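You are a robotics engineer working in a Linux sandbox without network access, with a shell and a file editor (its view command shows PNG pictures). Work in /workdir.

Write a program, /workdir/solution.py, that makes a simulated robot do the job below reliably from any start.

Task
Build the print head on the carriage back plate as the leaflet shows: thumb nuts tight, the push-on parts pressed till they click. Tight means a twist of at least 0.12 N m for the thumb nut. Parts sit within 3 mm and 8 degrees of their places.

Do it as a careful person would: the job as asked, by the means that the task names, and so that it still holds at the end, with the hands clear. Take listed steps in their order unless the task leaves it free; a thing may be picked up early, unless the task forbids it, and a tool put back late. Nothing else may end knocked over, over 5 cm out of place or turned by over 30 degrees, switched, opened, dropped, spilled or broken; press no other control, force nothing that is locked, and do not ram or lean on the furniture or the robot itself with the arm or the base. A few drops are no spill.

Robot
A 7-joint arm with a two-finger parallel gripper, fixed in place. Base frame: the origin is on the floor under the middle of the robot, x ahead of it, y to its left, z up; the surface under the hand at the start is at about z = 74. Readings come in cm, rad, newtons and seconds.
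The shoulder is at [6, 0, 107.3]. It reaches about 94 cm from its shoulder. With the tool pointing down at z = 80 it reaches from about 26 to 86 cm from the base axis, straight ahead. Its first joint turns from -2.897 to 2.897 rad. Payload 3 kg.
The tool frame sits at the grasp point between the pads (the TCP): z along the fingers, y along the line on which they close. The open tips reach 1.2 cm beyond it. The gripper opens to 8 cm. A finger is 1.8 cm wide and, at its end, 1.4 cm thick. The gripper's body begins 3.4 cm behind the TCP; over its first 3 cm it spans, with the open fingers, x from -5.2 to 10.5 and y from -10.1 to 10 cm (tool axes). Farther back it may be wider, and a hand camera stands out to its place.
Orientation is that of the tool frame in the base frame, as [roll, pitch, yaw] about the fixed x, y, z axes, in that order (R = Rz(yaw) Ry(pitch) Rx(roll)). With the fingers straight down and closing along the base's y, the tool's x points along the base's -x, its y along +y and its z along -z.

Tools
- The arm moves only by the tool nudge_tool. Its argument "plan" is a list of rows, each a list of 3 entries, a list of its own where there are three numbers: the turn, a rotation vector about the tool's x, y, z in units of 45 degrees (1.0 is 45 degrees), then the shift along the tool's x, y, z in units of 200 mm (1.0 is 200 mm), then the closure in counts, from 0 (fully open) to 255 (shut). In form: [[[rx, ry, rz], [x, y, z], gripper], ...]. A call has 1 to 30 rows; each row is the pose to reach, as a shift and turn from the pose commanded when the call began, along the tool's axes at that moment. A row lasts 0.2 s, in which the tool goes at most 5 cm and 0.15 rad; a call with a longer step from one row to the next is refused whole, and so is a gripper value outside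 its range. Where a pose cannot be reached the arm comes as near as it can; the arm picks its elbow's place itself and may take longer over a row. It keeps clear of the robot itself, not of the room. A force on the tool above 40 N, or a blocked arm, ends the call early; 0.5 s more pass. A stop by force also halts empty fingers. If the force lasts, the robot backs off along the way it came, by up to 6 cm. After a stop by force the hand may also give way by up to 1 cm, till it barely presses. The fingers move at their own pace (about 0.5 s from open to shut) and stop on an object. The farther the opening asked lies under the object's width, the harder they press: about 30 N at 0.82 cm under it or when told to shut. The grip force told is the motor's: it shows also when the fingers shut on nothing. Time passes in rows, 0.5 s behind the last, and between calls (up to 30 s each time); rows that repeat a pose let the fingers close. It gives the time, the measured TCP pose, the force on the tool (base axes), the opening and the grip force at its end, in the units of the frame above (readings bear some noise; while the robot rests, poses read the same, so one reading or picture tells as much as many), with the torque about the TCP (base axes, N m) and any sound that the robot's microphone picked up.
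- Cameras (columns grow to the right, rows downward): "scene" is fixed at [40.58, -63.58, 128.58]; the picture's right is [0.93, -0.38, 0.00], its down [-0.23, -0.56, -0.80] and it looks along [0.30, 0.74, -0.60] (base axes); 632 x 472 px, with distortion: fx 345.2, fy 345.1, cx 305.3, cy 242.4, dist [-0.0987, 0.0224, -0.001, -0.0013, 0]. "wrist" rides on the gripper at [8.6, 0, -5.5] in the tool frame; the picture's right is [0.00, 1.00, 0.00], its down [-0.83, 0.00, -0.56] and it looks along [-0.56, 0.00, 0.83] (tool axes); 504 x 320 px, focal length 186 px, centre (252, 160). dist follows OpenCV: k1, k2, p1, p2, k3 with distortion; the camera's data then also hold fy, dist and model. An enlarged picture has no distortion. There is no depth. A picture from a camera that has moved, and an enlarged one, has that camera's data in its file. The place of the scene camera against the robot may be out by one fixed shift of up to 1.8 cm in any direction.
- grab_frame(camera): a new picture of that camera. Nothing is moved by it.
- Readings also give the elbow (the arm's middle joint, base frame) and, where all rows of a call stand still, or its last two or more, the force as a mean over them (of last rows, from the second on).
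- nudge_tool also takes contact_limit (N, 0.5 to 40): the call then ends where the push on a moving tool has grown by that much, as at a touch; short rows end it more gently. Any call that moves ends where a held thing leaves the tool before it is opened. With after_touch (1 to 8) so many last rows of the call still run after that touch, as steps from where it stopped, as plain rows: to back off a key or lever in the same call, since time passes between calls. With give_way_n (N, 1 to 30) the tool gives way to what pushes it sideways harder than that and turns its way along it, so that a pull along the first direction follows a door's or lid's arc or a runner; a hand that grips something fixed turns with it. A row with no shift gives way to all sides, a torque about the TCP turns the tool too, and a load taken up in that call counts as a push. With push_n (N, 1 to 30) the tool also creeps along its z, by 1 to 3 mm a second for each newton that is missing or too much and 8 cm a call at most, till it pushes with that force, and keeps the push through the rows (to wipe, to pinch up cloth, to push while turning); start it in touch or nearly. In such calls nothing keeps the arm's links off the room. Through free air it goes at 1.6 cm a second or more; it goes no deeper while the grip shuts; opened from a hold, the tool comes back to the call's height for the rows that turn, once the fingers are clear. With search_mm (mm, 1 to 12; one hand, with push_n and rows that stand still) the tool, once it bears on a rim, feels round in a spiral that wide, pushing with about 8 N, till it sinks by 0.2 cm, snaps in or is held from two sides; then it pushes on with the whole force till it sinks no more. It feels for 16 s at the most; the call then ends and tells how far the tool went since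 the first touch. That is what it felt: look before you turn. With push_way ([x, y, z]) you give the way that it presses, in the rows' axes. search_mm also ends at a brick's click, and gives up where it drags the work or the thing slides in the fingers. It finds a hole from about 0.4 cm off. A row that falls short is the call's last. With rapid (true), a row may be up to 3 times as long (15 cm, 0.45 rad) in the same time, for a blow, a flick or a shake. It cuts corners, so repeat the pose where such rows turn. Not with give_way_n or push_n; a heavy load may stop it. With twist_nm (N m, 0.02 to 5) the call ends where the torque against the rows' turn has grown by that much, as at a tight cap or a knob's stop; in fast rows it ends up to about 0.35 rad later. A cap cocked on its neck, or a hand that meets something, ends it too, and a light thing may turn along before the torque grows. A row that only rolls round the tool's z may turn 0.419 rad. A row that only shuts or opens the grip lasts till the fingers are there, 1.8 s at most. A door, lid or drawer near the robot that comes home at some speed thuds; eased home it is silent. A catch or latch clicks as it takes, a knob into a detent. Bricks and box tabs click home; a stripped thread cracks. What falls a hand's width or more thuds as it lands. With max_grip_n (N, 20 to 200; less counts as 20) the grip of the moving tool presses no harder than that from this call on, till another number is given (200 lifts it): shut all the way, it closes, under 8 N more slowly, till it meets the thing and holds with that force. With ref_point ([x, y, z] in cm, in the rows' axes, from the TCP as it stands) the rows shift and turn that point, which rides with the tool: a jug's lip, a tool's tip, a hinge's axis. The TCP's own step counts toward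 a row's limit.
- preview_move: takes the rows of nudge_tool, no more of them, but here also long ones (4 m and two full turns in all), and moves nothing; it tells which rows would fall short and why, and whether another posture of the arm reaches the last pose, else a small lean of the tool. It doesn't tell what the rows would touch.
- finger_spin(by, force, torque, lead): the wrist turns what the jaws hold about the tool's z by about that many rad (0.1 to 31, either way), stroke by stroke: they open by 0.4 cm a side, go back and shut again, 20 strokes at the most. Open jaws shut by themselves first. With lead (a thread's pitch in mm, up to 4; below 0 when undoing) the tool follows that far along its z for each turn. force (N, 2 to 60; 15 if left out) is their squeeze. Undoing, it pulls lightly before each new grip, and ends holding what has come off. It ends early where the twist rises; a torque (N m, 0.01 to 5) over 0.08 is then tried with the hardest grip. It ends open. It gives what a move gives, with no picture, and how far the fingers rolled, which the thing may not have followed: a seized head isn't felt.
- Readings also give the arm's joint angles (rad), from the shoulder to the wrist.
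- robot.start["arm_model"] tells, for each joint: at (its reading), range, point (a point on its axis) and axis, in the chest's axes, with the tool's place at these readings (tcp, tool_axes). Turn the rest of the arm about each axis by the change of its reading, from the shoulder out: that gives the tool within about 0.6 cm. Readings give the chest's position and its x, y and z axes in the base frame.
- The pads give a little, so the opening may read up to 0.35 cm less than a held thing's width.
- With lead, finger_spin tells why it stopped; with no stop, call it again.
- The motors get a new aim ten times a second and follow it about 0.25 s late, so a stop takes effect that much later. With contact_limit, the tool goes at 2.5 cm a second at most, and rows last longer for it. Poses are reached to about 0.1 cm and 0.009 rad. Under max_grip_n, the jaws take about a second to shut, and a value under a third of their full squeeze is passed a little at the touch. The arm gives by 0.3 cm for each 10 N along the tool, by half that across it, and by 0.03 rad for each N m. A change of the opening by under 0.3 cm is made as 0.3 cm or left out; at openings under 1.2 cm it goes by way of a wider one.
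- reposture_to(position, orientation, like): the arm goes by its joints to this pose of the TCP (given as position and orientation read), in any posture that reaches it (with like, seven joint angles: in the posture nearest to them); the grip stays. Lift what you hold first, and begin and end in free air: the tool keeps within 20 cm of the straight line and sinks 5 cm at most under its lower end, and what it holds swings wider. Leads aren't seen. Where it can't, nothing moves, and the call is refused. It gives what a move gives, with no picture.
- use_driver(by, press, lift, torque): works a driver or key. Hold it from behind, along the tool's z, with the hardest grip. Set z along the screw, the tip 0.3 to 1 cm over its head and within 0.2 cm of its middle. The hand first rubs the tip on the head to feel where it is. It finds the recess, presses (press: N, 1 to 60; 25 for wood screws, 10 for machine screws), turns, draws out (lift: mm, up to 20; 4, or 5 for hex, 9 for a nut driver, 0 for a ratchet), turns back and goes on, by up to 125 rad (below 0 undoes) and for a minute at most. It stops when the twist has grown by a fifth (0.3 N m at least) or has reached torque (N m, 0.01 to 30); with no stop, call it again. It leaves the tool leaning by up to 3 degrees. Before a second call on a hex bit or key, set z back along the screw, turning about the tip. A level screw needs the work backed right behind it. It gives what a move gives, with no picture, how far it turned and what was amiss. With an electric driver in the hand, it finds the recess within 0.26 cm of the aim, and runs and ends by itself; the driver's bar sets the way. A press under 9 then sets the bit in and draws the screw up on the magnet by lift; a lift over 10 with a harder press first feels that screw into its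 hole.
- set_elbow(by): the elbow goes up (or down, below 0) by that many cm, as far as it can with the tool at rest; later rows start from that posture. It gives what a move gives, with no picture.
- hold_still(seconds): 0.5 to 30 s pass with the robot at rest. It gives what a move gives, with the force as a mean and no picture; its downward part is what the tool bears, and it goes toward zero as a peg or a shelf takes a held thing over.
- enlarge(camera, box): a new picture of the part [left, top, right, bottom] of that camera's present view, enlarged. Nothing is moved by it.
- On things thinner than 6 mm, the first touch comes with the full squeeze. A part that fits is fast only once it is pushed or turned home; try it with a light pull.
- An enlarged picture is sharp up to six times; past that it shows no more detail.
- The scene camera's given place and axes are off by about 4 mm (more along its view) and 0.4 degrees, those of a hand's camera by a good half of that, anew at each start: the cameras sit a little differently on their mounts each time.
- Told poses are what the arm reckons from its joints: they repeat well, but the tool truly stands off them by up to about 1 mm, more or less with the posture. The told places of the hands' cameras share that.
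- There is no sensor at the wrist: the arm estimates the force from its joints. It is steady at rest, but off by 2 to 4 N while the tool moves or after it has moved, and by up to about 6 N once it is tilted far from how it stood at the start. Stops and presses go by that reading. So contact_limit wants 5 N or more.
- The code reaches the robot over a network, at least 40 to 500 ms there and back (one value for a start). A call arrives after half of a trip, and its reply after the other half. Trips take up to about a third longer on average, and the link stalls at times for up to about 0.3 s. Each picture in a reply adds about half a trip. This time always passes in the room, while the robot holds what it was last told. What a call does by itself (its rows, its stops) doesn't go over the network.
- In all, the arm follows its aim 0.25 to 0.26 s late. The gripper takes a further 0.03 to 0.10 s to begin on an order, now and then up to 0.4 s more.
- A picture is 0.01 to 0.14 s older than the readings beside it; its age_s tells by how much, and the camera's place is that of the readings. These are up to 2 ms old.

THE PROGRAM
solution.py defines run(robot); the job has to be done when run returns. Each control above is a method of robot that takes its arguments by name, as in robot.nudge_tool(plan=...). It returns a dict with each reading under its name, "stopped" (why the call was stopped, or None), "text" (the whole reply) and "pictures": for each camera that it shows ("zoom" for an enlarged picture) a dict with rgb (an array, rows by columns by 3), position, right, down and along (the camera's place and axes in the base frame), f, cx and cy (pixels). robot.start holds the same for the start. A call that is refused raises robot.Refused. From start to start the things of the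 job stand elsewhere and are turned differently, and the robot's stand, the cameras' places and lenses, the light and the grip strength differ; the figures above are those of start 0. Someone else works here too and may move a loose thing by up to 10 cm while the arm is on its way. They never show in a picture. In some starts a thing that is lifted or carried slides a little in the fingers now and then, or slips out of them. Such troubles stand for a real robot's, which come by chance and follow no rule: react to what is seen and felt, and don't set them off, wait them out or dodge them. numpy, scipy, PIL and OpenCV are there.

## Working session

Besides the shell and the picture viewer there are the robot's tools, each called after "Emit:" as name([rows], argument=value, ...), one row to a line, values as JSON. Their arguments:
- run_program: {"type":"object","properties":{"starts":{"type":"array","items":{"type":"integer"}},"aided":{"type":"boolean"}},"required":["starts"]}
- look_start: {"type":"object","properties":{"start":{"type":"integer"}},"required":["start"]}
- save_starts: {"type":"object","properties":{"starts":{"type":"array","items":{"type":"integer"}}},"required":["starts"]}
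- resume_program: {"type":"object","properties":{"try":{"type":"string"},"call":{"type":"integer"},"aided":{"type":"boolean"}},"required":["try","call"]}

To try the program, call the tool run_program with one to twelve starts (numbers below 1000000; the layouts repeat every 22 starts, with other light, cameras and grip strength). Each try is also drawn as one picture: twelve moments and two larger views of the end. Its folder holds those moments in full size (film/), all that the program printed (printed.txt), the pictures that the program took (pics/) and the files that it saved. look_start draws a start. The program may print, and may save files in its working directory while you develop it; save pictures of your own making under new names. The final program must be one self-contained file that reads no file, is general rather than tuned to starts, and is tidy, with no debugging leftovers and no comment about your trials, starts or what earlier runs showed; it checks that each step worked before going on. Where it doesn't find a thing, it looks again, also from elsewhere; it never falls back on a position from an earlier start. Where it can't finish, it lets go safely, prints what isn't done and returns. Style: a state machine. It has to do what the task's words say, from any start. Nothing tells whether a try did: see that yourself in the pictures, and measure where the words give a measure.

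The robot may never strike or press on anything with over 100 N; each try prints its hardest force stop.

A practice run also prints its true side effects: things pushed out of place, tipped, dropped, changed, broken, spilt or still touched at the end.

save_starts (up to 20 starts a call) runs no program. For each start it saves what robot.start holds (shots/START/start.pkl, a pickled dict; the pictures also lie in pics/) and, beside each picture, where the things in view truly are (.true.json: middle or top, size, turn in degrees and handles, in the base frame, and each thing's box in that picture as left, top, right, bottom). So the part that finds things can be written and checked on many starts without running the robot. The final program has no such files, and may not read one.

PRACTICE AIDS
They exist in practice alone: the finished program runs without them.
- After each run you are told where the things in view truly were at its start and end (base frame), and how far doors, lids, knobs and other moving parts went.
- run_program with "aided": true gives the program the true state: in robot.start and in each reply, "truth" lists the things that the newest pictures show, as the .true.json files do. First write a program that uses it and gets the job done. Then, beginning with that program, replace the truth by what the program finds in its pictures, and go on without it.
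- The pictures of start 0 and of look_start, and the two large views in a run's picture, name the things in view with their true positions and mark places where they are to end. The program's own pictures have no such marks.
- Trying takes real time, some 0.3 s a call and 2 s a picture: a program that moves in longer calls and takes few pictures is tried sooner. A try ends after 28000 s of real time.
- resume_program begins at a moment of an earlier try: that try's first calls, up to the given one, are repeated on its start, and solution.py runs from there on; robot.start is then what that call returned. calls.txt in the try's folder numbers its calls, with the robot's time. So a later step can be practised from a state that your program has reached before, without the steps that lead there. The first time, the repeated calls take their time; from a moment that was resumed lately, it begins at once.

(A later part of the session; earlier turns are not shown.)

```bash
cd /workdir; sed -n 1,330p src/h_job.py
```

```text
# ----------------------------------------------------------------------------------------------
# The job, as a state machine: each state is a method that returns the next state
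# ----------------------------------------------------------------------------------------------

SURVEY_HEIGHT = 25.0
SURVEY_SPOTS = [(x, y) for row, y in enumerate((-20, -2, 16)) for x in (-23, 0, 23)[:: 1 - 2 * (row % 2)]]
OUTER_SPOTS = [(42, 12), (42, -10), (30, -34), (10, -34), (-10, -34), (-30, -34), (-42, -10), (-42, 12)]
LOOK_GAP = 2.3
OVER_PINS = 0.35
MOST_TRIES = 14
DITHERS = ((0, 0), (0, 0), (0.1, 0), (-0.1, 0), (0, 0.08), (0, -0.08))  # added to the aim after each miss of the pins
SEAT_TOLERANCE = 0.17
CLICK_FORCES = (23, 30)

# How far a fit may stray from what is expected: the shift along x, y and z and the turn about them
IN_HOLDER = (0.12, 0.12, 0.03, 0.001, 0.001, 0.008)
IN_FINGERS = (0.3, 0.08, 0.2, 0.005, 0.05, 0.01)
ON_SEAT = (0.03, 0.03, 0.3, 0.02, 0.02, 0.03)

PITCH = 0.08
THREAD = 0.48  # how far a nut has to be screwed down
STROKE_LIMIT = 2.55
STROKE_OPENING = 2.6
TIGHT = 0.22  # N m
NUT_GRIP = 30  # N; the pads then slip on the nut before its thread comes to harm


class Job:
    def __init__(self, robot):
        self.arm = Arm(robot)
        self.eye = Eye(robot, self.arm)
        self.steps = leaflet()
        self.bench = None
        self.step = None
        self.plan = None
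        self.hold = None  # the pose of the held part in the tool's frame
        self.angle = 0.0  # by how much that part is to be turned on its seat
        self.goal = None  # the pose of the tool once that part is home
        self.misses = 0
        self.fast = False  # whether that part has clicked home or resists the twist
        self.left = 0.0  # how far the nut has still to go down
        self.hints = []  # doubtful sightings of parts
        self.sought = None  # a part that has left its place, as it was last
        self.places = None  # where a missing part is still to be looked for
        self.tumbled = {CLAMP}  # the kinds of parts that may lie other than upright
        self.early = []  # parts to be moved into the open before the print head is in the way

    def run(self, state=None):
        state = state or self.find_jig
        while state is not None:
            try:
                state = state()
            except self.arm.robot.Refused as refusal:
                state = None if state in (self.let_go, self.finish) else self.give_up(f"a move was refused ({refusal})")
        self.report()

    # ---- moving and looking ----

    def travel(self, target, opening=None):
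        """Rises, passes over everything and sinks to the target; tells whether it arrived."""
        arm = self.arm
        load = None if self.hold is None else apply(self.hold, self.plan.thing.kind.shape.points)
        height = Room(self.bench).travel_height(arm.aim, target, max(arm.opening, opening or 0), load)
        up, over = (shift(z=max(height - end[2, 3], 0)) @ end for end in (arm.aim, target))
        return (
            (up[2, 3] < arm.aim[2, 3] + 0.1 or arm.move(up))
            and arm.move(over, opening)
            and (over[2, 3] < target[2, 3] + 0.01 or arm.move(target))
        )

    @property
    def holding(self):
        return self.arm.opening > 0.5

    def block(self, picture, thing, others=None):
        """Tells the picture what may hide the thing in it."""
        back = inverse(picture.camera)
        near = [other for other in others or self.bench.things if norm(other.middle - thing.middle) < other.kind.radius + thing.kind.radius + 4]
        picture.blockers = [(other.kind.shape, back @ other.frame) for other in near if other is not thing]
        picture.blockers.append((finger_shape(self.arm.opening), back @ picture.tool))
        if self.hold is not None and thing is not self.plan.thing:
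            picture.blockers.append((self.plan.thing.kind.shape, back @ picture.tool @ self.hold))

    def picture_of(self, thing, margin, also=np.zeros((0, 3))):
        picture = self.eye.on(np.vstack([thing.corners, also]), margin)
        self.block(picture, thing)
        return picture

    def go_to_see(self, spot, heading, height, slant):
        """Goes to where the camera looks down on the spot; tells whether it got there."""
        room = Room(self.bench)
        for lean, way in product(np.radians((0, 7, 14, 21, 28)), (heading, polar(spot)[1])):
            tool = tool_pose((0, 0, 0), way, lean)
            tool[:3, 3] = spot + height * (Z - math.tan(slant + lean) * direction(way)) - (tool @ self.eye.mount)[:3, 3]
            if in_reach(tool) and room.for_hand(tool, FULL_OPENING) > 1 and self.travel(tool, FULL_OPENING):
                return True
        return False

    def scan(self, spot, heading):
        """Looks at the bench round the spot and brings the list of loose parts up to date."""
        bench = self.bench
        if not self.go_to_see(np.append(spot[:2], TABLE), heading, SURVEY_HEIGHT, 0.27):
            return None
        picture = self.eye.enlarged((252, 88), 1.8)
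        for thing in list(bench.loose):
            if picture.inside(picture.project(thing.corners), 4).all():
                self.block(picture, thing)
                fit = fit_pose([picture], thing.kind.shape, thing.frame, LYING, (4, 3, 2, 2))
                if fit.share < 0.45 and fit.counts[0] > 30:
                    note("gone", thing.kind.name, thing.middle, fit.share)
                    bench.loose.remove(thing)
                    self.tumbled.add(thing.kind)
        picture.blockers = []
        found, hints = detect(picture, bench.sure_things, self.tumbled)
        note("scan", spot, [(t.kind.name, t.middle.round(1).tolist(), round(t.share, 2)) for t in found], [(t.kind.name, t.middle[:2].round().tolist(), round(t.share, 2)) for t in hints if t.share > 0.5], pictures=[(picture, found)])
        for thing in found:
            bench.add(thing)
        self.hints += hints
        bench.record(picture)
        return picture

    def examine(self, place, sought):
        """Looks at the place from close by and from three sides; gives the sought part if it lies there in any way."""
        kind = sought.kind
        pictures = []
        for angle in (-1.1, 0.3, 1.7):
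            if self.go_to_see(place, polar(place)[1] + angle, 13 + 0.5 * kind.radius, 0.5):
                pictures.append(self.eye.on([place], max(1.3 * kind.radius, 4.5)))
                self.block(pictures[-1], Thing(kind, pose(place)), self.bench.sure_things)
        if len(pictures) < 2:
            return None
        thing = fit_anyhow(pictures, kind, place, sought.frame)
        paint = max(painted(picture, kind.paint)[silhouette(picture, thing, kind.paint)].mean() for picture in pictures)
        note("examine", kind.name, place, thing.share, paint, thing.middle, thing.frame[2, :3], thing.corners[:, 2].min(), pictures=[(picture, [thing]) for picture in pictures])
        return thing if thing.share > 0.6 and paint > 0.25 and thing.corners[:, 2].min() > TABLE - 0.4 else None

    def find_base(self, picture, kind):
        """Finds a mounted part in the picture, and moves the print head along with it."""
        base = next(thing for thing in self.bench.mounted if thing.kind is kind)
        self.block(picture, base)
        fit = search(picture, kind.shape, [base.frame], 0.24, 0.04, IN_HOLDER)
        note("base", kind.name, fit.share, fit.counts, twist_between(base.frame, fit.frame), pictures=[(picture, [Thing(kind, fit.frame)])])
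        if fit.share > 0.55 and fit.counts[0] >= 25:
            self.bench.follow(base, fit.frame)

    def look_at_held(self, points=np.zeros((0, 3))):
        """Finds how the part sits in the fingers; gives the picture, which also shows the points, if that worked."""
        thing = self.plan.thing
        thing.frame = self.arm.tool @ self.hold
        back = inverse(self.eye.mount)
        for margin, reach, angles in ((0.5, 0.4, (0,)), (1.2, 1.0, np.arange(-0.7, 0.75, 0.1))):
            picture = self.picture_of(thing, margin, points)
            offsets = lattice(0.06, (reach, 0, reach))
            starts = []
            for hold in (turn(Y, angle) @ self.hold for angle in angles):
                scores = picture.match(thing.kind.shape, back @ hold, offsets @ back[:3, :3].T, 0.05)
                scores -= 0.05 * np.linalg.norm(offsets, axis=1)
                starts.append((scores.max(), shift(*offsets[scores.argmax()]) @ hold))
            start = max(starts, key=lambda start: start[0])[1]
            fit = fit_edges([(picture, thing.kind.shape)], lambda state: [back @ nudged(start, state)], IN_FINGERS, reaches=(8, 6, 4, 3, 2, 2))
            hold = nudged(start, fit.state)
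            note("held", fit.share, twist_between(self.hold, hold), fit.spread[[0, 2, 4]], pictures=[(picture, [Thing(thing.kind, picture.tool @ hold)])])
            if fit.share > 0.55:
                self.hold = hold
                return picture
        return None

    # ---- states: getting to know the bench ----

    def find_jig(self):
        """Calibrates the camera, and looks for the back plate from where the hand is and then all round."""
        arm, eye = self.arm, self.eye
        arm.grip(FULL_OPENING)
        calibrated = eye.calibrate()
        start = polar(arm.tool[:3, 3])[1]
        azimuths = sorted(np.arange(-1.8, 2.5, 0.6), key=lambda azimuth: abs(azimuth - start - 0.1))
        for azimuth in (None, *azimuths):
            if azimuth is not None:
                arm.move(tool_pose(from_polar(48, azimuth, TABLE + 26), azimuth))
                calibrated = calibrated or eye.calibrate()
            for guess in jig_guesses(eye.wide()) if calibrated else ():
                picture = eye.on(apply(guess, JIG_SHAPE.corners), 2)
                halves = [[guess @ turn(Z, half + angle) @ shift(y=-0.5) for angle in (-0.05, 0, 0.05)] for half in (0, math.pi)]
                fits = [search(picture, JIG_SHAPE, frames, 1.5, 0.25, (1, 1, 0.3, 0.002, 0.002, 0.2)) for frames in halves]
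                fit = max(fits, key=lambda fit: fit.share)
                note("jig guess", [fit.share for fit in fits], fit.frame[:3, 3], yaw_of(fit.frame))
                if fit.share > 0.6:
                    self.bench = Bench(fit.frame)
                    return self.measure_jig
        return self.give_up("the back plate was not found")

    def measure_jig(self):
        """Finds the studs exactly, from close by and from three sides."""
        holder = self.bench.holder
        pictures = []
        for angle in (-1.3, 0.2, 1.7):
            if self.travel(tool_pose(holder.frame[:3, 3] + Z * 11, polar(holder.middle)[1] + angle)):
                pictures.append(self.eye.on(apply(holder.frame, JIG_SHAPE.corners), 0.4))
        fit = self.eye.refine(pictures, JIG_SHAPE, holder.frame)
        note("jig", fit.frame[:3, 3], yaw_of(fit.frame), fit.shares, fit.state[:6], fit.state[6:], self.eye.mount[:3, 3], self.arm.reply["grasp_force"])
        if fit.share <= 0.6:
            return self.give_up("the back plate could not be made out")
        self.bench = Bench(pose(fit.frame[:3, 3], Z * yaw_of(fit.frame)))
        return self.survey

    def survey(self):
        bench = self.bench
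        frame = bench.holder.frame
        pictures = [self.scan(apply(frame, (*spot, 0)), yaw_of(frame) + math.pi / 2) for spot in SURVEY_SPOTS]
        for picture in filter(None, pictures):
            bench.record(picture)
        return self.follow_hints

    def missing(self, kind):
        return sum(step.kind is kind and step.thing is None for step in self.steps) > sum(thing.kind is kind for thing in self.bench.loose)

    def follow_hints(self):
        """Looks straight at the doubtful parts, and at what might be a part that is still missing."""
        for hint in self.bench.loose + sorted(self.hints, key=lambda hint: -hint.share)[:40]:
            if (hint in self.bench.loose and not hint.sure) or (hint.merit == 0 and hint.share > 0.4 and self.missing(hint.kind)):
                self.scan(hint.middle, polar(hint.middle)[1] + 0.3)
        self.early = hemmed_in(self.bench, self.steps)
        note("survey", len(self.bench.loose), "missing", [k.name for k in KINDS if self.missing(k)], "early", [t.kind.name for t in self.early])
        return self.choose

    def look_again(self):
        """Looks for the part that is missing, first where it is likeliest to be."""
        kind, frame = self.step.kind, self.bench.holder.frame
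        self.tumbled.add(kind)
        if self.places is None:
            hints = sorted((hint for hint in self.hints if hint.kind is kind), key=lambda hint: -hint.share)
            self.places = [hint.middle for hint in hints[:3]] + [apply(frame, (*spot, 0)) for spot in SURVEY_SPOTS + OUTER_SPOTS]
        if not self.places:
            return self.give_up(f"no {kind.name} was found")
        self.sought = Thing(kind, shift(*self.places.pop(0) - frame[:3, 3]) @ frame)
        return self.look_round

    def look_round(self):
        """Looks for the sought part round where it was last: on the bench, and then on top of other things."""
        bench, kind, middle = self.bench, self.sought.kind, self.sought.middle
        known, azimuth = bench.sure_things, polar(middle)[1]
        pictures = []
        for offset, angle in ((0, 0.3), (-5, -0.8), (5, 1.4)):
            pictures.append(self.scan(middle + offset * direction(azimuth), azimuth + angle))
            if any(thing.kind is kind and thing not in known for thing in bench.sure_things):
                return self.choose
        places = likely_places(list(filter(None, pictures)), kind, bench.sure_things, middle)
        note("likely", kind.name, [place.round(1).tolist() for place in places[:5]])
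        for place in [place for place in places if bench.may_hold(place)][:3]:
            thing = self.examine(place, self.sought)
            if thing:
                bench.add(thing)
                self.early.insert(0, thing)
                break
        return self.choose

    def seek(self, kind, frame):
        self.sought = Thing(kind, frame)
        return self.look_round

    # ---- states: taking a part ----

    def choose(self):
        """Picks the next step of the leaflet, a part for it and the way to take that part."""
        bench = self.bench
        checkpoint(self)
        self.step = step = next((step for step in self.steps if step.thing is None), None)
        if step is None:
            return self.finish
        self.early = [thing for thing in self.early if thing in bench.loose]
        while self.early:
            self.plan = plan_for(self.early[:1], None, bench)
            if self.plan:
                return self.approach
            self.early.pop(0)
        things = [thing for thing in bench.loose if thing.kind is step.kind]
        if not things:
            return self.look_again
        self.places = None
        step.tries += 1
        if step.tries > MOST_TRIES:
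            return self.give_up(f"the {step.kind.name} could not be fitted")
        self.plan = plan_for(things, bench.seat_of(step), bench)
        return self.approach if self.plan else self.give_up(f"the hand does not get at the {step.kind.name}")

    def approach(self):
        """Hovers over the part and finds it exactly."""
        plan, thing, kind = self.plan, self.plan.thing, self.plan.thing.kind
        note("approach", thing.kind.name, thing.middle, "seat" if plan.to_seat else "right" if plan.turn_up else "shift" if plan.drag is None else "drag", thing.frame[2, :3], plan.grasp.heading, plan.grasp.lean, plan.grasp.skew, plan.grasp.room)
        if not self.travel(shift(*HOVER * thing.up) @ plan.grasp.tool, plan.grasp.opening):
            return self.back_off
        picture = self.picture_of(thing, max(5.5 - kind.radius, 1.5))
        angles = (0, -0.08, 0.08) if kind.period or not thing.upright else (0,)
        frames = [nudged(thing.frame, np.array([0, 0, 0, 0, 0, angle])) for angle in angles]
        fit = search(picture, kind.shape, frames, 0.8, 0.08, (0.5, 0.5, 0.04, 0.005, 0.005, 0.2))
        note("close look", fit.share, twist_between(thing.frame, fit.frame), pictures=[(picture, [Thing(thing.kind, fit.frame)])])
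        if (fit.share < 0.75 or kind in self.tumbled) and not thing.perched:
            other = identify(picture, kind, picture.project(apply(fit.frame, kind.patch)), kind.rests)
            same = norm(other.middle - apply(fit.frame, kind.middle)) < 0.2 and abs(other.frame[2, 2] - fit.frame[2, 2]) < 0.1
            if other.share > max(fit.share + (0.04 if kind in self.tumbled and not same else 0.1), 0.6):
                note("lies otherwise", other.share, twist_between(fit.frame, other.frame), pictures=[(picture, [other])])
                thing.frame = other.frame
                return self.choose
        if fit.share < 0.58:
            self.bench.loose.remove(thing)
            return self.seek(kind, thing.frame)
        tool = level_change(thing.frame, fit.frame) @ plan.grasp.tool
        thing.frame = fit.frame
        self.plan = replace(plan, grasp=replace(plan.grasp, tool=tool))
        if not self.arm.move(shift(*(HOVER - 1) * thing.up) @ tool) or self.arm.descend(np.linspace(0, HOVER - 1, 7)[1:], 12, up=thing.up):
            return self.back_off
        return self.take if plan.drag is None else self.drag

    def drag(self):
        arm, plan = self.arm, self.plan
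        arm.follow([shift(*done * plan.drag) @ arm.aim for done in np.linspace(0, 1, 17)[1:]], contact_limit=14)
        note("dragged", twist_between(plan.grasp.tool, arm.tool), extra(arm.reply))
        arm.move(shift(*-0.8 * unit(plan.drag)) @ arm.aim)
        arm.rise(HOVER)
        self.bench.loose.remove(plan.thing)
        self.tumbled.add(plan.thing.kind)
        return self.seek(plan.thing.kind, shift(*DRAG * unit(plan.drag)) @ plan.thing.frame)

    def take(self):
        arm, plan = self.arm, self.plan
        arm.grip(0)
        note("gripped", arm.opening, arm.reply["grasp_force"], twist_between(plan.grasp.tool, arm.tool))
        if not -0.5 < arm.opening - plan.grasp.grip.width < 0.25 + 2 * abs(plan.grasp.skew):
```

```bash
cd /workdir; sed -n 331,700p src/h_job.py; cat dev/m_note.py; cat dev/t_sim.py
```

```text
            arm.grip(plan.grasp.opening)
            return self.back_off
        self.hold = inverse(arm.tool) @ plan.grasp.tool @ plan.hold
        self.hold[1, 3] = plan.hold[1, 3]
        self.bench.loose.remove(plan.thing)
        self.early = [thing for thing in self.early if thing is not plan.thing]
        self.misses, self.fast = 0, False
        return self.carry if plan.to_seat else self.set_down

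    def back_off(self):
        """The empty hand met something or missed its part: it rises, and the part is looked for anew."""
        thing = self.plan.thing
        note("back off", self.arm.opening, twist_between(self.plan.grasp.tool, self.arm.tool), extra(self.arm.reply))
        self.bench.failed.append(self.plan.grasp.tool)
        self.arm.move(shift(*HOVER * thing.up) @ self.arm.aim)
        self.bench.loose.remove(thing)
        self.tumbled.add(thing.kind)
        return self.seek(thing.kind, thing.frame)

    def lost(self):
        """The part has left the fingers, perhaps onto its pins."""
        frame = self.arm.tool @ self.hold
        note("LOST", self.plan.thing.kind.name, frame[:3, 3], "rel", apply(inverse(self.bench.holder.frame), frame[:3, 3]), "from", self.plan.grasp.tool[:3, 3], extra(self.arm.reply))
        if self.plan.to_seat and norm((frame - self.bench.seat_of(self.step))[:2, 3]) < 0.7:
            self.goal = self.tool_on_seat()
            return self.release
        self.hold = None
        self.tumbled.add(self.plan.thing.kind)
        return self.seek(self.plan.thing.kind, frame)

    def set_down(self):
        """Puts the held part on a free spot, from where it can be taken in a better way."""
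        arm, plan, kind = self.arm, self.plan, self.plan.thing.kind
        seat = self.bench.seat_of(next(step for step in self.steps if step.kind is kind))
        tool = setting_down(plan, self.hold, seat, self.bench)
        if tool is None:
            return self.give_up(f"there is no room for the {kind.name}")
        arrived = self.travel(shift(z=1.8) @ tool)
        if not self.holding:
            return self.lost
        if not arrived:
            return self.give_up("the arm was blocked")
        if self.look_at_held() is None:
            self.tumbled.add(kind)
        gap = gaps_below(arm.aim, self.hold, plan).min()
        touched = arm.descend([*np.linspace(0, gap - 0.3, 5)[1:], *(gap + np.arange(-0.2, 0.25, 0.1))], 6)
        note("set down", tool[:3, 3], touched, gap, arm.tool[2, 3] - tool[2, 3], arm.reply["ft_force"], (arm.tool @ self.hold)[2, :3])
        arm.grip(plan.grasp.opening)
        self.bench.add(Thing(kind, settled(kind, arm.tool @ self.hold)))
        self.hold = None
        arm.rise(HOVER)
        return self.choose

    # ---- states: fitting a part ----

    def tool_on_seat(self):
        return self.bench.seat_of(self.step) @ turn(Z, self.angle) @ inverse(self.hold)

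    @property
    def height(self):
        """How far the held part is above its seat."""
        return self.arm.tool[2, 3] - self.goal[2, 3]

    def carry(self):
        step = self.step
        seating = best_seating(step.kind, self.bench.seat_of(step), self.hold, self.plan.grasp.grip.width, Room(self.bench))
        if seating is None:
            return self.set_down
        self.angle = seating[1]
        arrived = self.travel(shift(z=step.entry + LOOK_GAP) @ self.tool_on_seat())
        if not self.holding:
            return self.lost
        return self.align if arrived else self.set_down

    def align(self):
        """Finds the held part and the pins in one picture, and brings the one just over the other."""
        arm, step = self.arm, self.step
        pins = [(*pin, step.seat[2] + step.entry - depth) for pin in step.pins for depth in (0, 1)]
        picture = self.look_at_held(apply(self.bench.back.frame, pins))
        if picture is None or self.hold[2, 2] > -0.985 or self.hold[2, 3] > self.plan.hold[2, 3] + 0.4:
            return self.set_down
        self.find_base(picture, step.base)
        self.goal = self.tool_on_seat() @ shift(*DITHERS[self.misses])
        if Room(self.bench).for_hand(self.goal, self.plan.grasp.grip.width) < -0.2:
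            note("no room", Room(self.bench).for_hand(self.goal, self.plan.grasp.grip.width))
            return self.set_down
        arm.move(shift(z=step.entry + OVER_PINS) @ self.goal)
        note("over", twist_between(shift(z=step.entry + OVER_PINS) @ self.goal, arm.tool))
        return self.insert if self.holding else self.lost

    def lower(self, aside=(0, 0)):
        """Goes down to the seat or till something bears, slowly at the pins' tips and at the end."""
        heights = np.arange(self.height - 0.1, -0.3, -0.1)
        slow = (heights > self.step.entry - 0.5) | (heights < 0.3) | (np.arange(len(heights)) % 4 == 0)
        if len(heights):
            self.arm.descend(self.height - heights[slow], 10, aside)
        self.fast |= self.arm.clicked
        note("lower", self.height, "of", self.step.entry, twist_between(self.goal, self.arm.tool), self.arm.reply["ft_force"], extra(self.arm.reply))

    def insert(self):
        """Lowers the part onto its pins."""
        arm, step = self.arm, self.step
        self.lower(0.6 * (self.goal - arm.tool)[:2, 3])
        if self.holding and self.height > step.entry - 0.25:
            self.fast = arm.press(12, rows=3)
            note("nudge", self.height, twist_between(self.goal, arm.tool), arm.reply["ft_force"], extra(arm.reply))
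            if self.holding and self.height > step.entry - 0.25:
                return self.lift_off
            self.lower()
        if not self.holding:
            return self.lost
        return self.start_nut if step.kind is NUT else self.press if step.clicks else self.release

    def lift_off(self):
        """The part bears on the tips of its pins: it is lifted for a new look, and in the end taken anew."""
        self.misses += 1
        self.arm.rise(self.step.entry + LOOK_GAP - self.height)
        if not self.holding:
            return self.lost
        return self.align if self.misses < len(DITHERS) else self.set_down

    def press(self):
        """Presses the held part harder and harder till it clicks."""
        arm = self.arm
        for force in CLICK_FORCES:
            if not self.fast:
                self.fast = arm.press(force)
                note("press", force, self.height, twist_between(self.goal, arm.tool), arm.reply["ft_force"], extra(arm.reply))
        return self.release

    def release(self):
        self.arm.grip(self.plan.grasp.grip.width + 0.5)
        self.hold, self.misses = None, 0
        self.arm.rise(max(self.step.entry + 2.5 - self.height, 0))
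        return self.verify

    def push(self):
        """Presses on the top of the part with the fingertips."""
        arm, step = self.arm, self.step
        top = apply(self.bench.seat_of(step), (0, 0, step.kind.top))
        tool = tool_pose(top + Z * 1.2, polar(top)[1] + ROLL_MIDDLE + wrist_roll(self.goal))
        arm.move(shift(z=step.entry + 0.5) @ tool, step.push_opening)
        arm.descend(np.linspace(0, step.entry + 0.7, 16)[1:], 8)
        self.fast |= arm.clicked
        note("push touch", twist_between(tool, arm.tool), extra(arm.reply))
        for force in CLICK_FORCES if step.clicks else (14,):
            if not self.fast:
                self.fast = arm.press(force)
                note("push", force, twist_between(tool, arm.tool), arm.reply["ft_force"], extra(arm.reply))
        arm.move(shift(z=step.entry + 2.5) @ tool)
        arm.grip(self.plan.grasp.opening)
        return self.verify

    def free_rolls(self):
        """The rolls of the wrist at which the open fingers round the nut keep clear of the plate's pins."""
        seat = self.bench.seat_of(self.step)
        x, y, _ = self.step.seat
        pin = min(CLAMP_PINS + DUCT_PINS, key=lambda pin: math.dist(pin, (x, y)))
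        to_pin = yaw_of(seat) + math.atan2(pin[1] - y, pin[0] - x) - polar(seat[:3, 3])[1] - ROLL_MIDDLE
        return [roll for roll in np.arange(-STROKE_LIMIT, STROKE_LIMIT + 0.01, 0.05) if abs(wrap(roll - to_pin, math.pi)) < 1.0]

    def start_nut(self):
        """Turns the nut onto its thread before it is let go."""
        arm = self.arm
        axis = apply(arm.aim @ self.hold, (0, 0, 0))
        roll, rolls = wrist_roll(arm.aim), self.free_rolls()
        end = max([rolls[0]] + [other for other in rolls if other < roll - 1.5])
        turns = np.linspace(0, end - roll, math.ceil(abs(end - roll) / 0.14) + 1)[1:]
        arm.follow([pose(axis, Z * angle) @ shift(*-axis) @ arm.aim for angle in turns], max_grip_n=NUT_GRIP)
        self.left = THREAD - (roll - end) * PITCH / FULL_TURN
        self.hold, self.misses = None, 0
        note("started", self.left, arm.opening, arm.reply["ft_force"], extra(arm.reply))
        return self.screw

    def screw(self):
        """Turns the nut stroke by stroke till it resists twice running."""
        arm, seat = self.arm, self.bench.seat_of(self.step)
        middle = polar(seat[:3, 3])[1] + ROLL_MIDDLE
        last, *_, first = self.free_rolls()

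        def at(roll, tips):
            return tool_pose(seat[:3, 3] + Z * (tips + 1.2), middle + roll)

        def sweep(start, end, tips):
            return [at(roll, tips) for roll in np.linspace(start, end, math.ceil(abs(end - start) / 0.41) + 1)[1:]]

        stops = 0
        while stops < 2 and self.left > -0.7 * THREAD and not SKIP_NUTS:
            tips = NUT.grips[0].point[2] + max(self.left, 0)
            roll = wrist_roll(arm.aim)
            back = [arm.aim, *path(arm.aim, at(roll, 1.5)), *sweep(roll, first, 1.5)]
            arm.follow(back, [STROKE_OPENING] * len(back))
            stroke = [at(first, tips)] * 3 + sweep(first, last, tips)
            arm.follow(stroke, [STROKE_OPENING] * 2 + [0] * (len(stroke) - 2), twist_nm=0.32 if self.left > 0.05 else TIGHT, max_grip_n=NUT_GRIP)
            rolled = first - wrist_roll(arm.tool)
            self.left -= rolled * PITCH / FULL_TURN
            stops = stops + 1 if arm.stopped and (stops == 0 or rolled < 2) else int(arm.stopped)
            note("stroke", self.left, rolled, stops, arm.opening, arm.reply["ft_force"], arm.reply["wrist_torque"], extra(arm.reply))
            if abs(arm.opening - 1.9) > 0.3:
                break
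        self.fast = stops >= 2 or SKIP_NUTS
        arm.grip(STROKE_OPENING)
        arm.rise(3.2)
        return self.verify

    def above_seat(self, thing):
        """How far the part is above its seat, or None if it is not seen on its pins."""
        step = self.step
        picture = self.picture_of(thing, 0.8, thing.corners + Z * min(step.entry, 2.7))
        self.find_base(picture, step.base)
        self.block(picture, thing)
        frames = [shift(z=height) @ thing.frame for height in np.arange(-0.1, step.entry + 0.1, 0.1)]
        fit = search(picture, step.kind.shape, frames, 0.1, 0.05, ON_SEAT)
        note("CHECK", step.kind.name, fit.share, fit.counts, twist_between(thing.frame, fit.frame), pictures=[(picture, [Thing(step.kind, fit.frame)])])
        if step.kind is PLATE and fit.share > 0.55:
            self.bench.follow(thing, fit.frame)
        return fit.frame[2, 3] - thing.frame[2, 3] if fit.share > 0.55 else None

    def verify(self):
        """Looks whether the part is on its seat, and goes on with it if it is not or if it is not fast."""
        step, bench = self.step, self.bench
        thing = Thing(step.kind, bench.seat_of(step))
        bench.mounted.append(thing)
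        height = self.above_seat(thing)
        if height is None and self.travel(tool_pose(thing.middle + Z * 8, polar(thing.middle)[1] - 0.5), FULL_OPENING):
            height = self.above_seat(thing)
        seated = height is not None and (height < SEAT_TOLERANCE or (SKIP_NUTS and step.kind is NUT))
        done = self.fast if step.clicks else seated and (self.fast or step.kind is not NUT)
        self.misses += 1
        if not done and (height is None or self.misses <= 3):
            bench.mounted.remove(thing)
            self.left, self.fast = height, False
            if height is None:
                self.tumbled.add(step.kind)
                return self.seek(step.kind, thing.frame)
            return self.screw if step.kind is NUT else self.push
        step.thing, step.sure = thing, done
        following = self.steps[(self.steps.index(step) + 1) % len(self.steps)]
        return self.measure_head if following.kind in (PLATE, HOT_END) else self.choose

    def measure_head(self):
        """Finds how the print head lies in its holder, from above its middle."""
        kind = PLATE if self.step.kind is NUT else BACK
        frame = self.bench.back.frame
        if self.travel(tool_pose(apply(frame, (0, 2.5, 11)), yaw_of(frame) + math.pi / 2), FULL_OPENING):
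            self.find_base(self.eye.on(apply(frame, [(*stud, z) for stud in STUDS for z in (2, 5)]), 1.5), kind)
        return self.choose

    # ---- states: the end ----

    def give_up(self, reason):
        print("Stopping:", reason)
        return self.let_go

    def let_go(self):
        """Lowers whatever the hand holds till it rests on something, and opens."""
        arm = self.arm
        if self.hold is not None and self.holding:
            for _ in range(6):
                if arm.descend(np.arange(1, 11) * 0.4, 6):
                    break
        arm.grip(min(arm.opening + 0.6, FULL_OPENING))
        return self.finish

    def finish(self):
        self.arm.rise(max(TABLE + 20 - self.arm.tool[2, 3], 0))
        return None

    def report(self):
        absent = [step.kind.name for step in self.steps if step.thing is None]
        doubtful = [step.kind.name for step in self.steps if step.thing is not None and not step.sure]
        if absent:
            print("Not fitted:", ", ".join(absent))
        if doubtful:
            print("Fitted, but not found to be home and fast:", ", ".join(doubtful))
        if not absent and not doubtful:
            print("The print head is built.")


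def run(robot):
    Job(robot).run()
import sys as _sys, pickle as _pk, time as _tm, traceback as _tb, os as _os
SKIP_NUTS=False
RESUME=None
ONLY_SURVEY=False
DROPS=0.0
ON_JIG=0.8
DROP_KINDS=None
_DROPPED=set()
_RNG=[]
_TRUTH={}
_N=[0]; _T0=_tm.time(); _JOB=[None]; _CALLS=[0]
def _fmt(v):
    if isinstance(v,(float,np.floating)): return f'{v:.2f}'
    if isinstance(v,(np.ndarray,list,tuple)):
        try: return '['+' '.join((f'{x:.3f}' if len(v)==6 and i>2 else f'{x:.2f}').replace('0.','.') if abs(x)<1 else f'{x:.2f}' for i,x in enumerate(np.ravel(v)))+']'
        except Exception: return str(v)
    return str(v)
def extra(r):
    std={'stopped','text','time_s','position','orientation','ft_force','wrist_torque','gripper_width','grasp_force','joint angles','elbow','chest position','chest axes','pictures','truth','joints allow a turn about the tool\'s z of','mean force'}
    d={k:v for k,v in r.items() if k not in std and not k.startswith('stopped')}
    return (str(d) if d else '')+' '+(str(r['stopped']).replace('stopped in ','').replace('the force on the tool changed by as much as was asked','touch').split('; the commanded')[0][:90] if r['stopped'] else '')
_LOG=open('log.txt','w')
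def note(*a,pictures=()):
    tag=''
    for p,things in pictures:
        im=cv2.resize((255*(p.rgb[...,::-1]/255.)**0.8).astype('uint8'),None,fx=1,fy=1); keep=p.blockers
        for t in things:
            T=inverse(p.camera)@t.frame
            pts,px,n=p.visible_edges(t.kind.shape,T)
            if not len(pts): continue
            off,w=p.nearest_edges(px,n,2)
            for q,o,ww in zip(px,off,w): cv2.circle(im,tuple(int(round(v*16)) for v in q),10,(0,255,0) if (ww>0 and abs(o)<1.2) else (255,0,255),-1,cv2.LINE_AA,4)
        im=np.ascontiguousarray(im[::-1,::-1]); cv2.putText(im,f'{_N[0]} {a[0]}',(4,16),0,.5,(255,255,255)); cv2.imwrite(f'n{_N[0]:03d}.jpg',im)
        _dump(dict(rgb=p.rgb,f=p.focal,cx=p.centre[0]+.5,cy=p.centre[1]+.5,tool=p.tool,camera=p.camera,things=[(t.kind.name,t.frame) for t in things],opening=_JOB[0].arm.opening,truth=_TRUTH.get(id(p.rgb)),blockers=[(_names().get(id(s)),f) for s,f in keep]),f'n{_N[0]:03d}.pkl')
        tag+=f' #{_N[0]}'; _N[0]+=1
    _LOG.write(f"{_JOB[0].arm.reply['time_s']:.0f} "+' '.join(_fmt(v) for v in a)+tag+'\n'); _LOG.flush()
def _objects():
    o={}
    for k in (*KINDS,HOLDER,BACK):
        o['K'+k.name]=k; o['S'+k.name]=k.shape
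        for i,g in enumerate(k.grips): o[f'G{i}{k.name}']=g
    return o
def _names(): return {id(v):k for k,v in _objects().items()}
def _dump(obj,path):
    names=_names()
    class P(_pk.Pickler):
        def persistent_id(s,o): return 'robot' if isinstance(o,_Spy) else names.get(id(o))
    with open(path,'wb') as f: P(f).dump(obj)
def _load(path,robot=None):
    objs={**_objects(),'robot':robot}
    class U(_pk.Unpickler):
        def persistent_load(s,k): return objs[k]
        def find_class(s,m,n): return globals()[n] if n in('Job','Arm','Eye','Bench','Thing','Step','Plan','Grasp','Picture','Shape','Grip') else super().find_class(m,n)
    return U(open(path,'rb')).load()
def _plain(o):
    if isinstance(o,(Job,Arm,Eye,Bench,Thing,Step,Plan,Grasp)): return o
def checkpoint(job):
    import io,zlib,copyreg
    grid=job.bench.grid; job.bench.grid=None; names=_names()
    class P(_pk.Pickler):
        def persistent_id(s,o): return 'robot' if isinstance(o,_Spy) else ('C'+o.__name__ if o in _CLASSES else None) if isinstance(o,type) else names.get(id(o))
    b=io.BytesIO(); P(b).dump(job); job.bench.grid=grid
    open(f'state{_CALLS[0]}.z','wb').write(zlib.compress(b.getvalue(),1)); _LOG.write(f'-- call {_CALLS[0]} real {_tm.time()-_T0:.0f}\n')
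    if ONLY_SURVEY: raise StopIteration
_CLASSES=(Job,Arm,Eye,Bench,Thing,Step,Plan,Grasp)
def restore(path,robot=None):
    import io,zlib
    objs={**_objects(),'robot':robot,**{'C'+c.__name__:c for c in _CLASSES}}
    class U(_pk.Unpickler):
        def persistent_load(s,k): return objs[k]
    job=U(io.BytesIO(zlib.decompress(open(path,'rb').read()))).load()
    job.bench.grid=Bench(job.bench.holder.frame).grid
    for k,v in vars(Bench(job.bench.holder.frame)).items(): job.bench.__dict__.setdefault(k,v)
    return job
class _Spy:
    def __init__(s,r): s._r=r; s.start=r.start; s.Refused=r.Refused; s.f=open('replies.txt','w')
    def __getattr__(s,name):
        def call(**k):
            job=_JOB[0]; cut=None
            if DROPS and name=='nudge_tool' and job.hold is not None and 'contact_limit' not in k and len(k['plan'])>2 and _sys._getframe(4).f_code.co_name=='carry' and job.steps.index(job.step) not in _DROPPED:
                if not _RNG: _RNG.append(np.random.default_rng(int(abs(s.start['position'][0])*1000)+int(_tm.time())))
                g=_RNG[0]; _DROPPED.add(job.steps.index(job.step))
                if g.random()<DROPS and (DROP_KINDS is None or job.step.kind.name in DROP_KINDS):
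                    rel=[apply(inverse(job.bench.holder.frame)@job.arm.aim,np.array(row[1])*20) for row in k['plan']]
                    on=[i for i,p in enumerate(rel) if abs(p[0])<8.5+job.step.kind.radius*.5 and abs(p[1]-.5)<5+job.step.kind.radius*.5]
                    cut=int(g.choice(on[:max(1,len(on)-1)])) if on and g.random()<ON_JIG else int(g.integers(len(rel)))
                    rows=(k['plan']+k['plan'][-1:]*2)[:cut+3]; wide=closure_for(job.arm.opening+0.5)
                    _CALLS[0]+=1; s._r.nudge_tool(plan=[[a,b,wide if i>=cut else c] for i,(a,b,c) in enumerate(rows)])
                    k=dict(plan=[[[0,0,0],[0,0,0],255]])
            _CALLS[0]+=1; r=getattr(s._r,name)(**k)
            if name=='enlarge' and 'truth' in r: _TRUTH[id(r['pictures']['zoom']['rgb'])]=r['truth']
            if cut is not None: r=dict(r,stopped='injected drop')
            if name not in('enlarge','grab_frame'): s.f.write(f"#{_CALLS[0]} {name} { {a:(b if a!='plan' else len(b)) for a,b in k.items()} }\n{r['text']}\n"); s.f.flush()
            for line in r['text'].split('\n'):
                if any(w in line for w in('sound','heard','thud','crack','left the')): _LOG.write(f"{r['time_s']:.0f} ! {line}\n")
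            return r
        return call
def run(robot):
    spy=_Spy(robot)
    if RESUME:
        _CALLS[0]=RESUME[1]; j=restore(f'/workdir/runs/{RESUME[0]}/state{RESUME[1]}.z',spy)
        for k,v in vars(Job(spy) if 'pictures' in spy.start and 'wrist' in spy.start['pictures'] else Job.__new__(Job)).items(): j.__dict__.setdefault(k,v)
        for s,n in zip(j.steps,leaflet()): vars(s).update({k:v for k,v in vars(n).items() if k not in('thing','tries','sure')})
    else: j=Job(spy)
    _JOB[0]=j
    try: j.run(j.choose) if RESUME else j.run()
    except StopIteration: pass
    except Exception: print(_tb.format_exc()[-900:])
    finally:
        if j.bench: 
            cv2.imwrite('map.png',cv2.applyColorMap((np.sqrt(j.bench.heights()/30)*255).astype('u1'),cv2.COLORMAP_TURBO)[::-1])
        print('done',sum(s.thing is not None for s in j.steps),'real',round(_tm.time()-_T0),'cpu',round(_tm.process_time()))
# offline: plan the whole job from the first checkpoint of each run, with no physics
exec(open('/workdir/dev/t_feat.py').read().split("def features")[0])
def simulate(job,out):
    b=job.bench; early=hemmed_in(b,job.steps)
    for step in job.steps:
        for tries in range(8):
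            if step.thing: break
            early=[t for t in early if t in b.loose]; plan=None
            while early and not plan:
                plan=plan_for(early[:1],None,b); early.pop(0)
            plan=plan or plan_for([t for t in b.loose if t.kind is step.kind],b.seat_of(step),b)
            if not plan: out.append('NO PLAN '+step.kind.name); return
            t=plan.thing; g=plan.grasp; b.loose.remove(t)
            if plan.drag is not None: b.add(Thing(t.kind,shift(*DRAG*unit(plan.drag))@t.frame)); out.append(f'DRAG {t.kind.name} lean {g.lean:.2f} room {g.room}')
            elif plan.to_seat: step.thing=Thing(step.kind,b.seat_of(step)); b.mounted.append(step.thing)
            else:
                tool=setting_down(plan,plan.hold,b.seat_of(next(s for s in job.steps if s.kind is t.kind)),b)
                if tool is None: out.append('NO ROOM '+t.kind.name); return
                b.add(Thing(t.kind,settled(t.kind,tool@plan.hold)))
                if not plan.turn_up: out.append(f"{t.kind.name}{'' if t.kind is step.kind else '*'}"+(f' l{g.lean:.2f}' if abs(g.lean)>.3 else '')+(f' SKEW{g.skew:.2f}' if g.skew else '')+(f' r{g.room:.1f}' if g.room<.6 else ''))
        if not step.thing: out.append('LOOP '+step.kind.name); return
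def one(run):
    f=sorted(glob.glob(f'/workdir/runs/{run}/state*.z'),key=lambda f:int(f.split('state')[1][:-2]))[0]
    job=restore(f); job.steps=leaflet(); job.bench._raise_furniture(); out=[]
    if run=='021_start14':
        for t in job.bench.loose:
            if t.kind is GUARD and t.middle[0]>70: t.kind=FAN
    for k in KINDS:
        L=sorted([t for t in job.bench.loose if t.kind is k],key=lambda t:-t.share)
        for t in L[sum(s.kind is k for s in job.steps):]: job.bench.loose.remove(t)
    t0=time.time(); simulate(job,out)
    return f"{run} {time.time()-t0:.0f}s: "+'; '.join(out)
runs=[r for r in RUNS if glob.glob(f'/workdir/runs/{r}/state*.z')]; runs=list({r.split('start')[1]:r for r in runs}.values())
if len(sys.argv)>1 and sys.argv[1]=='go':
    from multiprocessing import Pool
    import __main__; __main__.one=one; one.__module__='__main__'
    with Pool(2) as P: print('\n'.join(P.map(one,runs,1)))
```

```bash
cd /workdir; ls runs/022_start18 | head -50; cat runs/022_start18/log.txt | cut -c1-400 | tail -20; cat dev/t_feat.py | head -40; cat dev/t_rel.py; ls shots
```

```text
calls.txt
film
film.png
log.txt
map.png
n000.jpg
n000.pkl
n001.jpg
n001.pkl
n002.jpg
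n002.pkl
n003.jpg
n003.pkl
n004.jpg
n004.pkl
n005.jpg
n005.pkl
n006.jpg
n006.pkl
n007.jpg
n007.pkl
n008.jpg
n008.pkl
n009.jpg
n009.pkl
pics
printed.txt
replies.txt
solution.py
state31.z
1 jig guess [.64 .87] [60.35 31.65 74.08] -1.57
15 jig [60.49 31.47 73.98] -1.57 [.89 .78 .86] [.15 -.18 -.10 -.002 .000 -.001] [.00 -.00 -.00 .001 .001 .000] [8.27 -.12 -5.41] 0.10
20 scan [40.47 54.45 73.98] [('wheel', [51.6, 37.6, 74.5], 0.73), ('spacer', [48.9, 44.0, 74.5], 0.86), ('spacer', [52.1, 32.5, 74.5], 0.75)] [] #0
23 scan [40.49 31.45 73.98] [('wheel', [44.3, 25.1, 74.5], 0.71), ('wheel', [51.9, 25.7, 74.5], 0.75)] [('front plate', [45.0, 12.0], 0.76)] #1
27 scan [40.52 8.45 73.98] [('front plate', [45.4, 12.4, 75.4], 0.82)] [('hot end', [53.0, -9.0], 0.43), ('hot end', [54.0, -9.0], 0.46)] #2
31 scan [58.52 8.47 73.98] [('hot end', [67.8, 6.8, 75.1], 0.64), ('thumb nut', [65.6, 16.3, 74.7], 0.96), ('yellow duct', [59.1, 19.0, 75.1], 0.8)] [('hot end', [54.0, -9.0], 0.46), ('green duct', [71.0, 16.0], 0.97), ('wheel', [69.0, -6.0], 0.4), ('wheel', [72.0, 30.0], 0.42)] #3
36 scan [58.49 31.47 73.98] [('clamp', [70.3, 51.4, 74.5], 0.83), ('thumb nut', [58.2, 45.4, 74.6], 0.93), ('thumb nut', [67.3, 45.4, 74.6], 0.94), ('spacer', [70.9, 38.2, 74.5], 0.58), ('spacer', [70.9, 39.5, 74.5], 0.72)] [('guard', [71.0, 39.0], 0.86), ('green duct', [71.0, 16.0], 0.9)] #4
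40 scan [58.47 54.47 73.98] [('spacer', [69.8, 37.5, 74.5], 0.63)] [('spacer', [71.0, 40.0], 0.52)] #5
43 scan [76.47 54.49 73.98] [('guard', [71.5, 38.9, 74.4], 0.89), ('wheel', [73.6, 44.1, 74.5], 0.81)] [('spacer', [78.0, 32.0], 0.71), ('spacer', [83.0, 53.0], 0.42)] #6
46 gone spacer [69.81 37.54 74.50] 0.41
46 scan [76.49 31.49 73.98] [('fan', [73.1, 30.6, 74.5], 0.89), ('thumb nut', [72.6, 21.0, 74.6], 0.93), ('spacer', [77.8, 32.4, 74.5], 0.88), ('spacer', [76.4, 23.8, 74.5], 0.83)] [('guard', [73.0, 31.0], 0.56), ('green duct', [71.0, 16.0], 0.79), ('spacer', [83.0, 12.0], 0.51)] #7
49 scan [76.52 8.49 73.98] [('green duct', [70.5, 16.1, 75.1], 0.86), ('spacer', [82.8, 12.6, 74.6], 0.73)] [('hot end', [70.0, -9.0], 0.54), ('shroud', [87.0, 7.0], 0.72), ('spacer', [83.0, -2.0], 0.46)] #8
55 gone spacer [82.81 12.64 74.60] 0.41
55 scan [86.84 7.48 74.00] [('shroud', [86.9, 7.3, 76.3], 0.76), ('spacer', [88.2, 12.1, 74.6], 0.6), ('spacer', [100.2, -2.4, 74.6], 0.61)] [('spacer', [91.0, 12.0], 0.55), ('spacer', [93.0, 12.0], 0.42), ('spacer', [100.0, 13.0], 0.42), ('spacer', [83.0, 13.0], 0.43), ('spacer', [83.0, -3.0], 0.42), ('spacer', [107.0, 1.0], 0.93)] #9
55 survey 22 missing [] early ['spacer', 'spacer']
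-- call 31 real 60
import sys; sys.argv=sys.argv[:1]+sys.argv[1:]; __name__='x'
exec(open('/workdir/dev/t_rel.py').read())
import json
NAMES={'wheel spacer':'spacer','carriage wheel':'wheel','carriage front plate':'front plate','hot end':'hot end','hot end fan':'fan','thumb nut':'thumb nut','hot end clamp':'clamp','fan shroud':'shroud','fan guard':'guard','yellow air duct':'yellow duct','green air duct':'green duct'}
def truth(run):
    s=int(run.split('start')[1])%22; T=[]
    for f in glob.glob(f'/workdir/shots/{s}/pics/*.true.json'):
        T+=[(NAMES[t['name']],np.array(t['centre'])) for t in json.load(open(f))['things'] if t['name'] in NAMES]
    return T
def scans(run,limit=12):
    out=[]
    for line in open(f'/workdir/runs/{run}/log.txt'):
        w=line.split()
        if w[1]=='survey': break
        if w[1]=='scan': out.append(int(w[-1][1:]))
    return out[:limit]
def holder(run):
    for line in open(f'/workdir/runs/{run}/log.txt'):
        m=re.match(r'\d+ jig \[(.*?)\] (\S+)',line)
        if m: return pose([float(v) for v in m.group(1).split()],Z*float(m.group(2)))
RUNS=[r.split('/')[-1] for r in sorted(glob.glob('/workdir/runs/0[12]*_start*')) if r.split('/')[-1][:3] in('017','020','021','022')]
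def features(run):
    T=truth(run); b=Bench(holder(run)); rows=[]
    for n in scans(run):
        p,d=pic(run,n); p.blockers=[]
        tints=tints_of(p); wood=bare_wood(tints); taken=np.zeros(p.size[::-1],bool)
        for t in b.things: taken|=grown(silhouette(p,t),3)
        for kind in KINDS:
            low,high=PAINTS[kind.paint]; raw=((tints>low)&(tints<high)).all(axis=2)&~taken
            mask=ndimage.binary_fill_holes(raw)&~taken
            for pixel in patches(p,mask,kind,TABLE):
                place=p.onto_level(pixel,TABLE+1); around=p.project(place+(kind.radius+0.6)*Shape.spokes(Z,24))
                a=sample((wood|taken).astype(np.float32),around[None]).mean()
                if a<0.3: continue
                t=identify(p,kind,pixel,kind.rests if kind is CLAMP else kind.rests[:1])
                if t.share<0.4: continue
                body=silhouette(p,t,kind.paint); whole=silhouette(p,t); px=p.focal/norm(t.middle-p.camera[:3,3])
                ring=grown(whole,0.7*px)&~grown(whole,0.25*px)
                near=min(T,key=lambda x:norm((x[1]-t.middle)[:2])); dist=norm((near[1]-t.middle)[:2])
                rows.append(dict(run=run,n=n,kind=kind.name,share=t.share,raw=raw[body].mean(),fill=mask[body].mean(),inwood=wood[body].mean(),around=a,ring=(wood|taken)[ring].mean(),same=raw[ring].mean(),seen=p.inside(p.project(t.corners),2).mean(),near=near[0],dist=dist,pos=t.middle,rel=apply(inverse(b.holder.frame),t.middle),frame=t.frame))
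import sys,re,pickle,glob
sys.path.insert(0,'/workdir/dev'); from tools import *
src=open('/workdir/solution.py').read().replace("_LOG=open('log.txt','w')","_LOG=None"); exec(src)
np.set_printoptions(precision=2,suppress=True,linewidth=200)
def pic(run,n):
    d=_load(f'/workdir/runs/{run}/n{n:03d}.pkl'); p=Picture(d,d['tool'],inverse(d['tool'])@d['camera'])
    o=_objects(); p.blockers=[(o[k] if k else finger_shape(d['opening']),f) for k,f in d['blockers']]
    return p,d
def replies(run):
    out=[]
    for blk in open(f'/workdir/runs/{run}/replies.txt').read().split('#')[1:]:
        g=lambda k:eval(re.search(r'^'+k+r': (.*)',blk,re.M).group(1))
        out.append(dict(head=blk.split('\n')[0],t=g('time_s'),p=np.array(g('position')),o=g('orientation'),f=np.array(g('ft_force')),w=g('gripper_width'),text=blk))
    return out
if __name__=='__main__':
  for run in sys.argv[1:]:
    R=replies(run); held=None
    for line in open(f'/workdir/runs/{run}/log.txt'):
        w=line.split()
        if w[1]=='held': held=int(w[-1][1:])
        if w[1]=='CHECK' and w[2] in('spacer','wheel'):
            ph,dh=pic(run,held); pc,dc=pic(run,int(w[-1][1:]))
            hold=inverse(ph.tool)@dh['things'][0][1]
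            kind={k.name:k for k in KINDS}[w[2]]
            i=max(i for i,r in enumerate(R) if r['t']<=float(w[0])+.5)
            dtool=R[i-1]['p']-R[i]['p']; rel=shift(*dtool)@pc.tool
            f=fit_pose([pc],kind.shape,dc['things'][0][1],(1,1,1,.01,.01,.01),(3,2,2))
            start=dc['things'][0][1].copy(); start[2,3]=(rel@hold)[2,3]
            g=fit_pose([pc],kind.shape,start,(1,1,.001,.01,.01,.01),(5,3,2,2))
            print(run,w[2],'hold',hold[:3,3],'free',(inverse(rel)@f.frame)[:3,3]-hold[:3,3],'zfix',(inverse(rel)@g.frame)[:3,3]-hold[:3,3],'head %.2f'%math.atan2(-rel[0,1],rel[1,1]),R[i-1]['f'],R[i-2]['f'],R[i-1]['p']-R[i-2]['p'])
0
1
10
11
12
13
14
15
16
17
18
19
2
3
4
5
6
7
8
9
```

Emit:
look_start(start=18)

```text
time_s: 0.0
position: [46.55, -11.6, 108.25]
orientation: [3.141, 0.0, 3.141]
ft_force: [0.0, 0.0, 0.0]
wrist_torque: [0.0, 0.0, 0.0]
gripper_width: 8.01
grasp_force: 0.1
joint angles: [-0.257, -0.391, -0.021, 2.449, -0.009, 1.084, -0.271]
elbow: [1.7, 0.91, 139.68]
chest position: [0.01, -0.0, 107.29]
chest axes: [[1.0, 0.0, 0.0], [0.0, 1.0, 0.0], [0.0, 0.0, 1.0]]
pictures: runs/023_start18/pics/000_scene.png, runs/023_start18/pics/000_wrist.png
```

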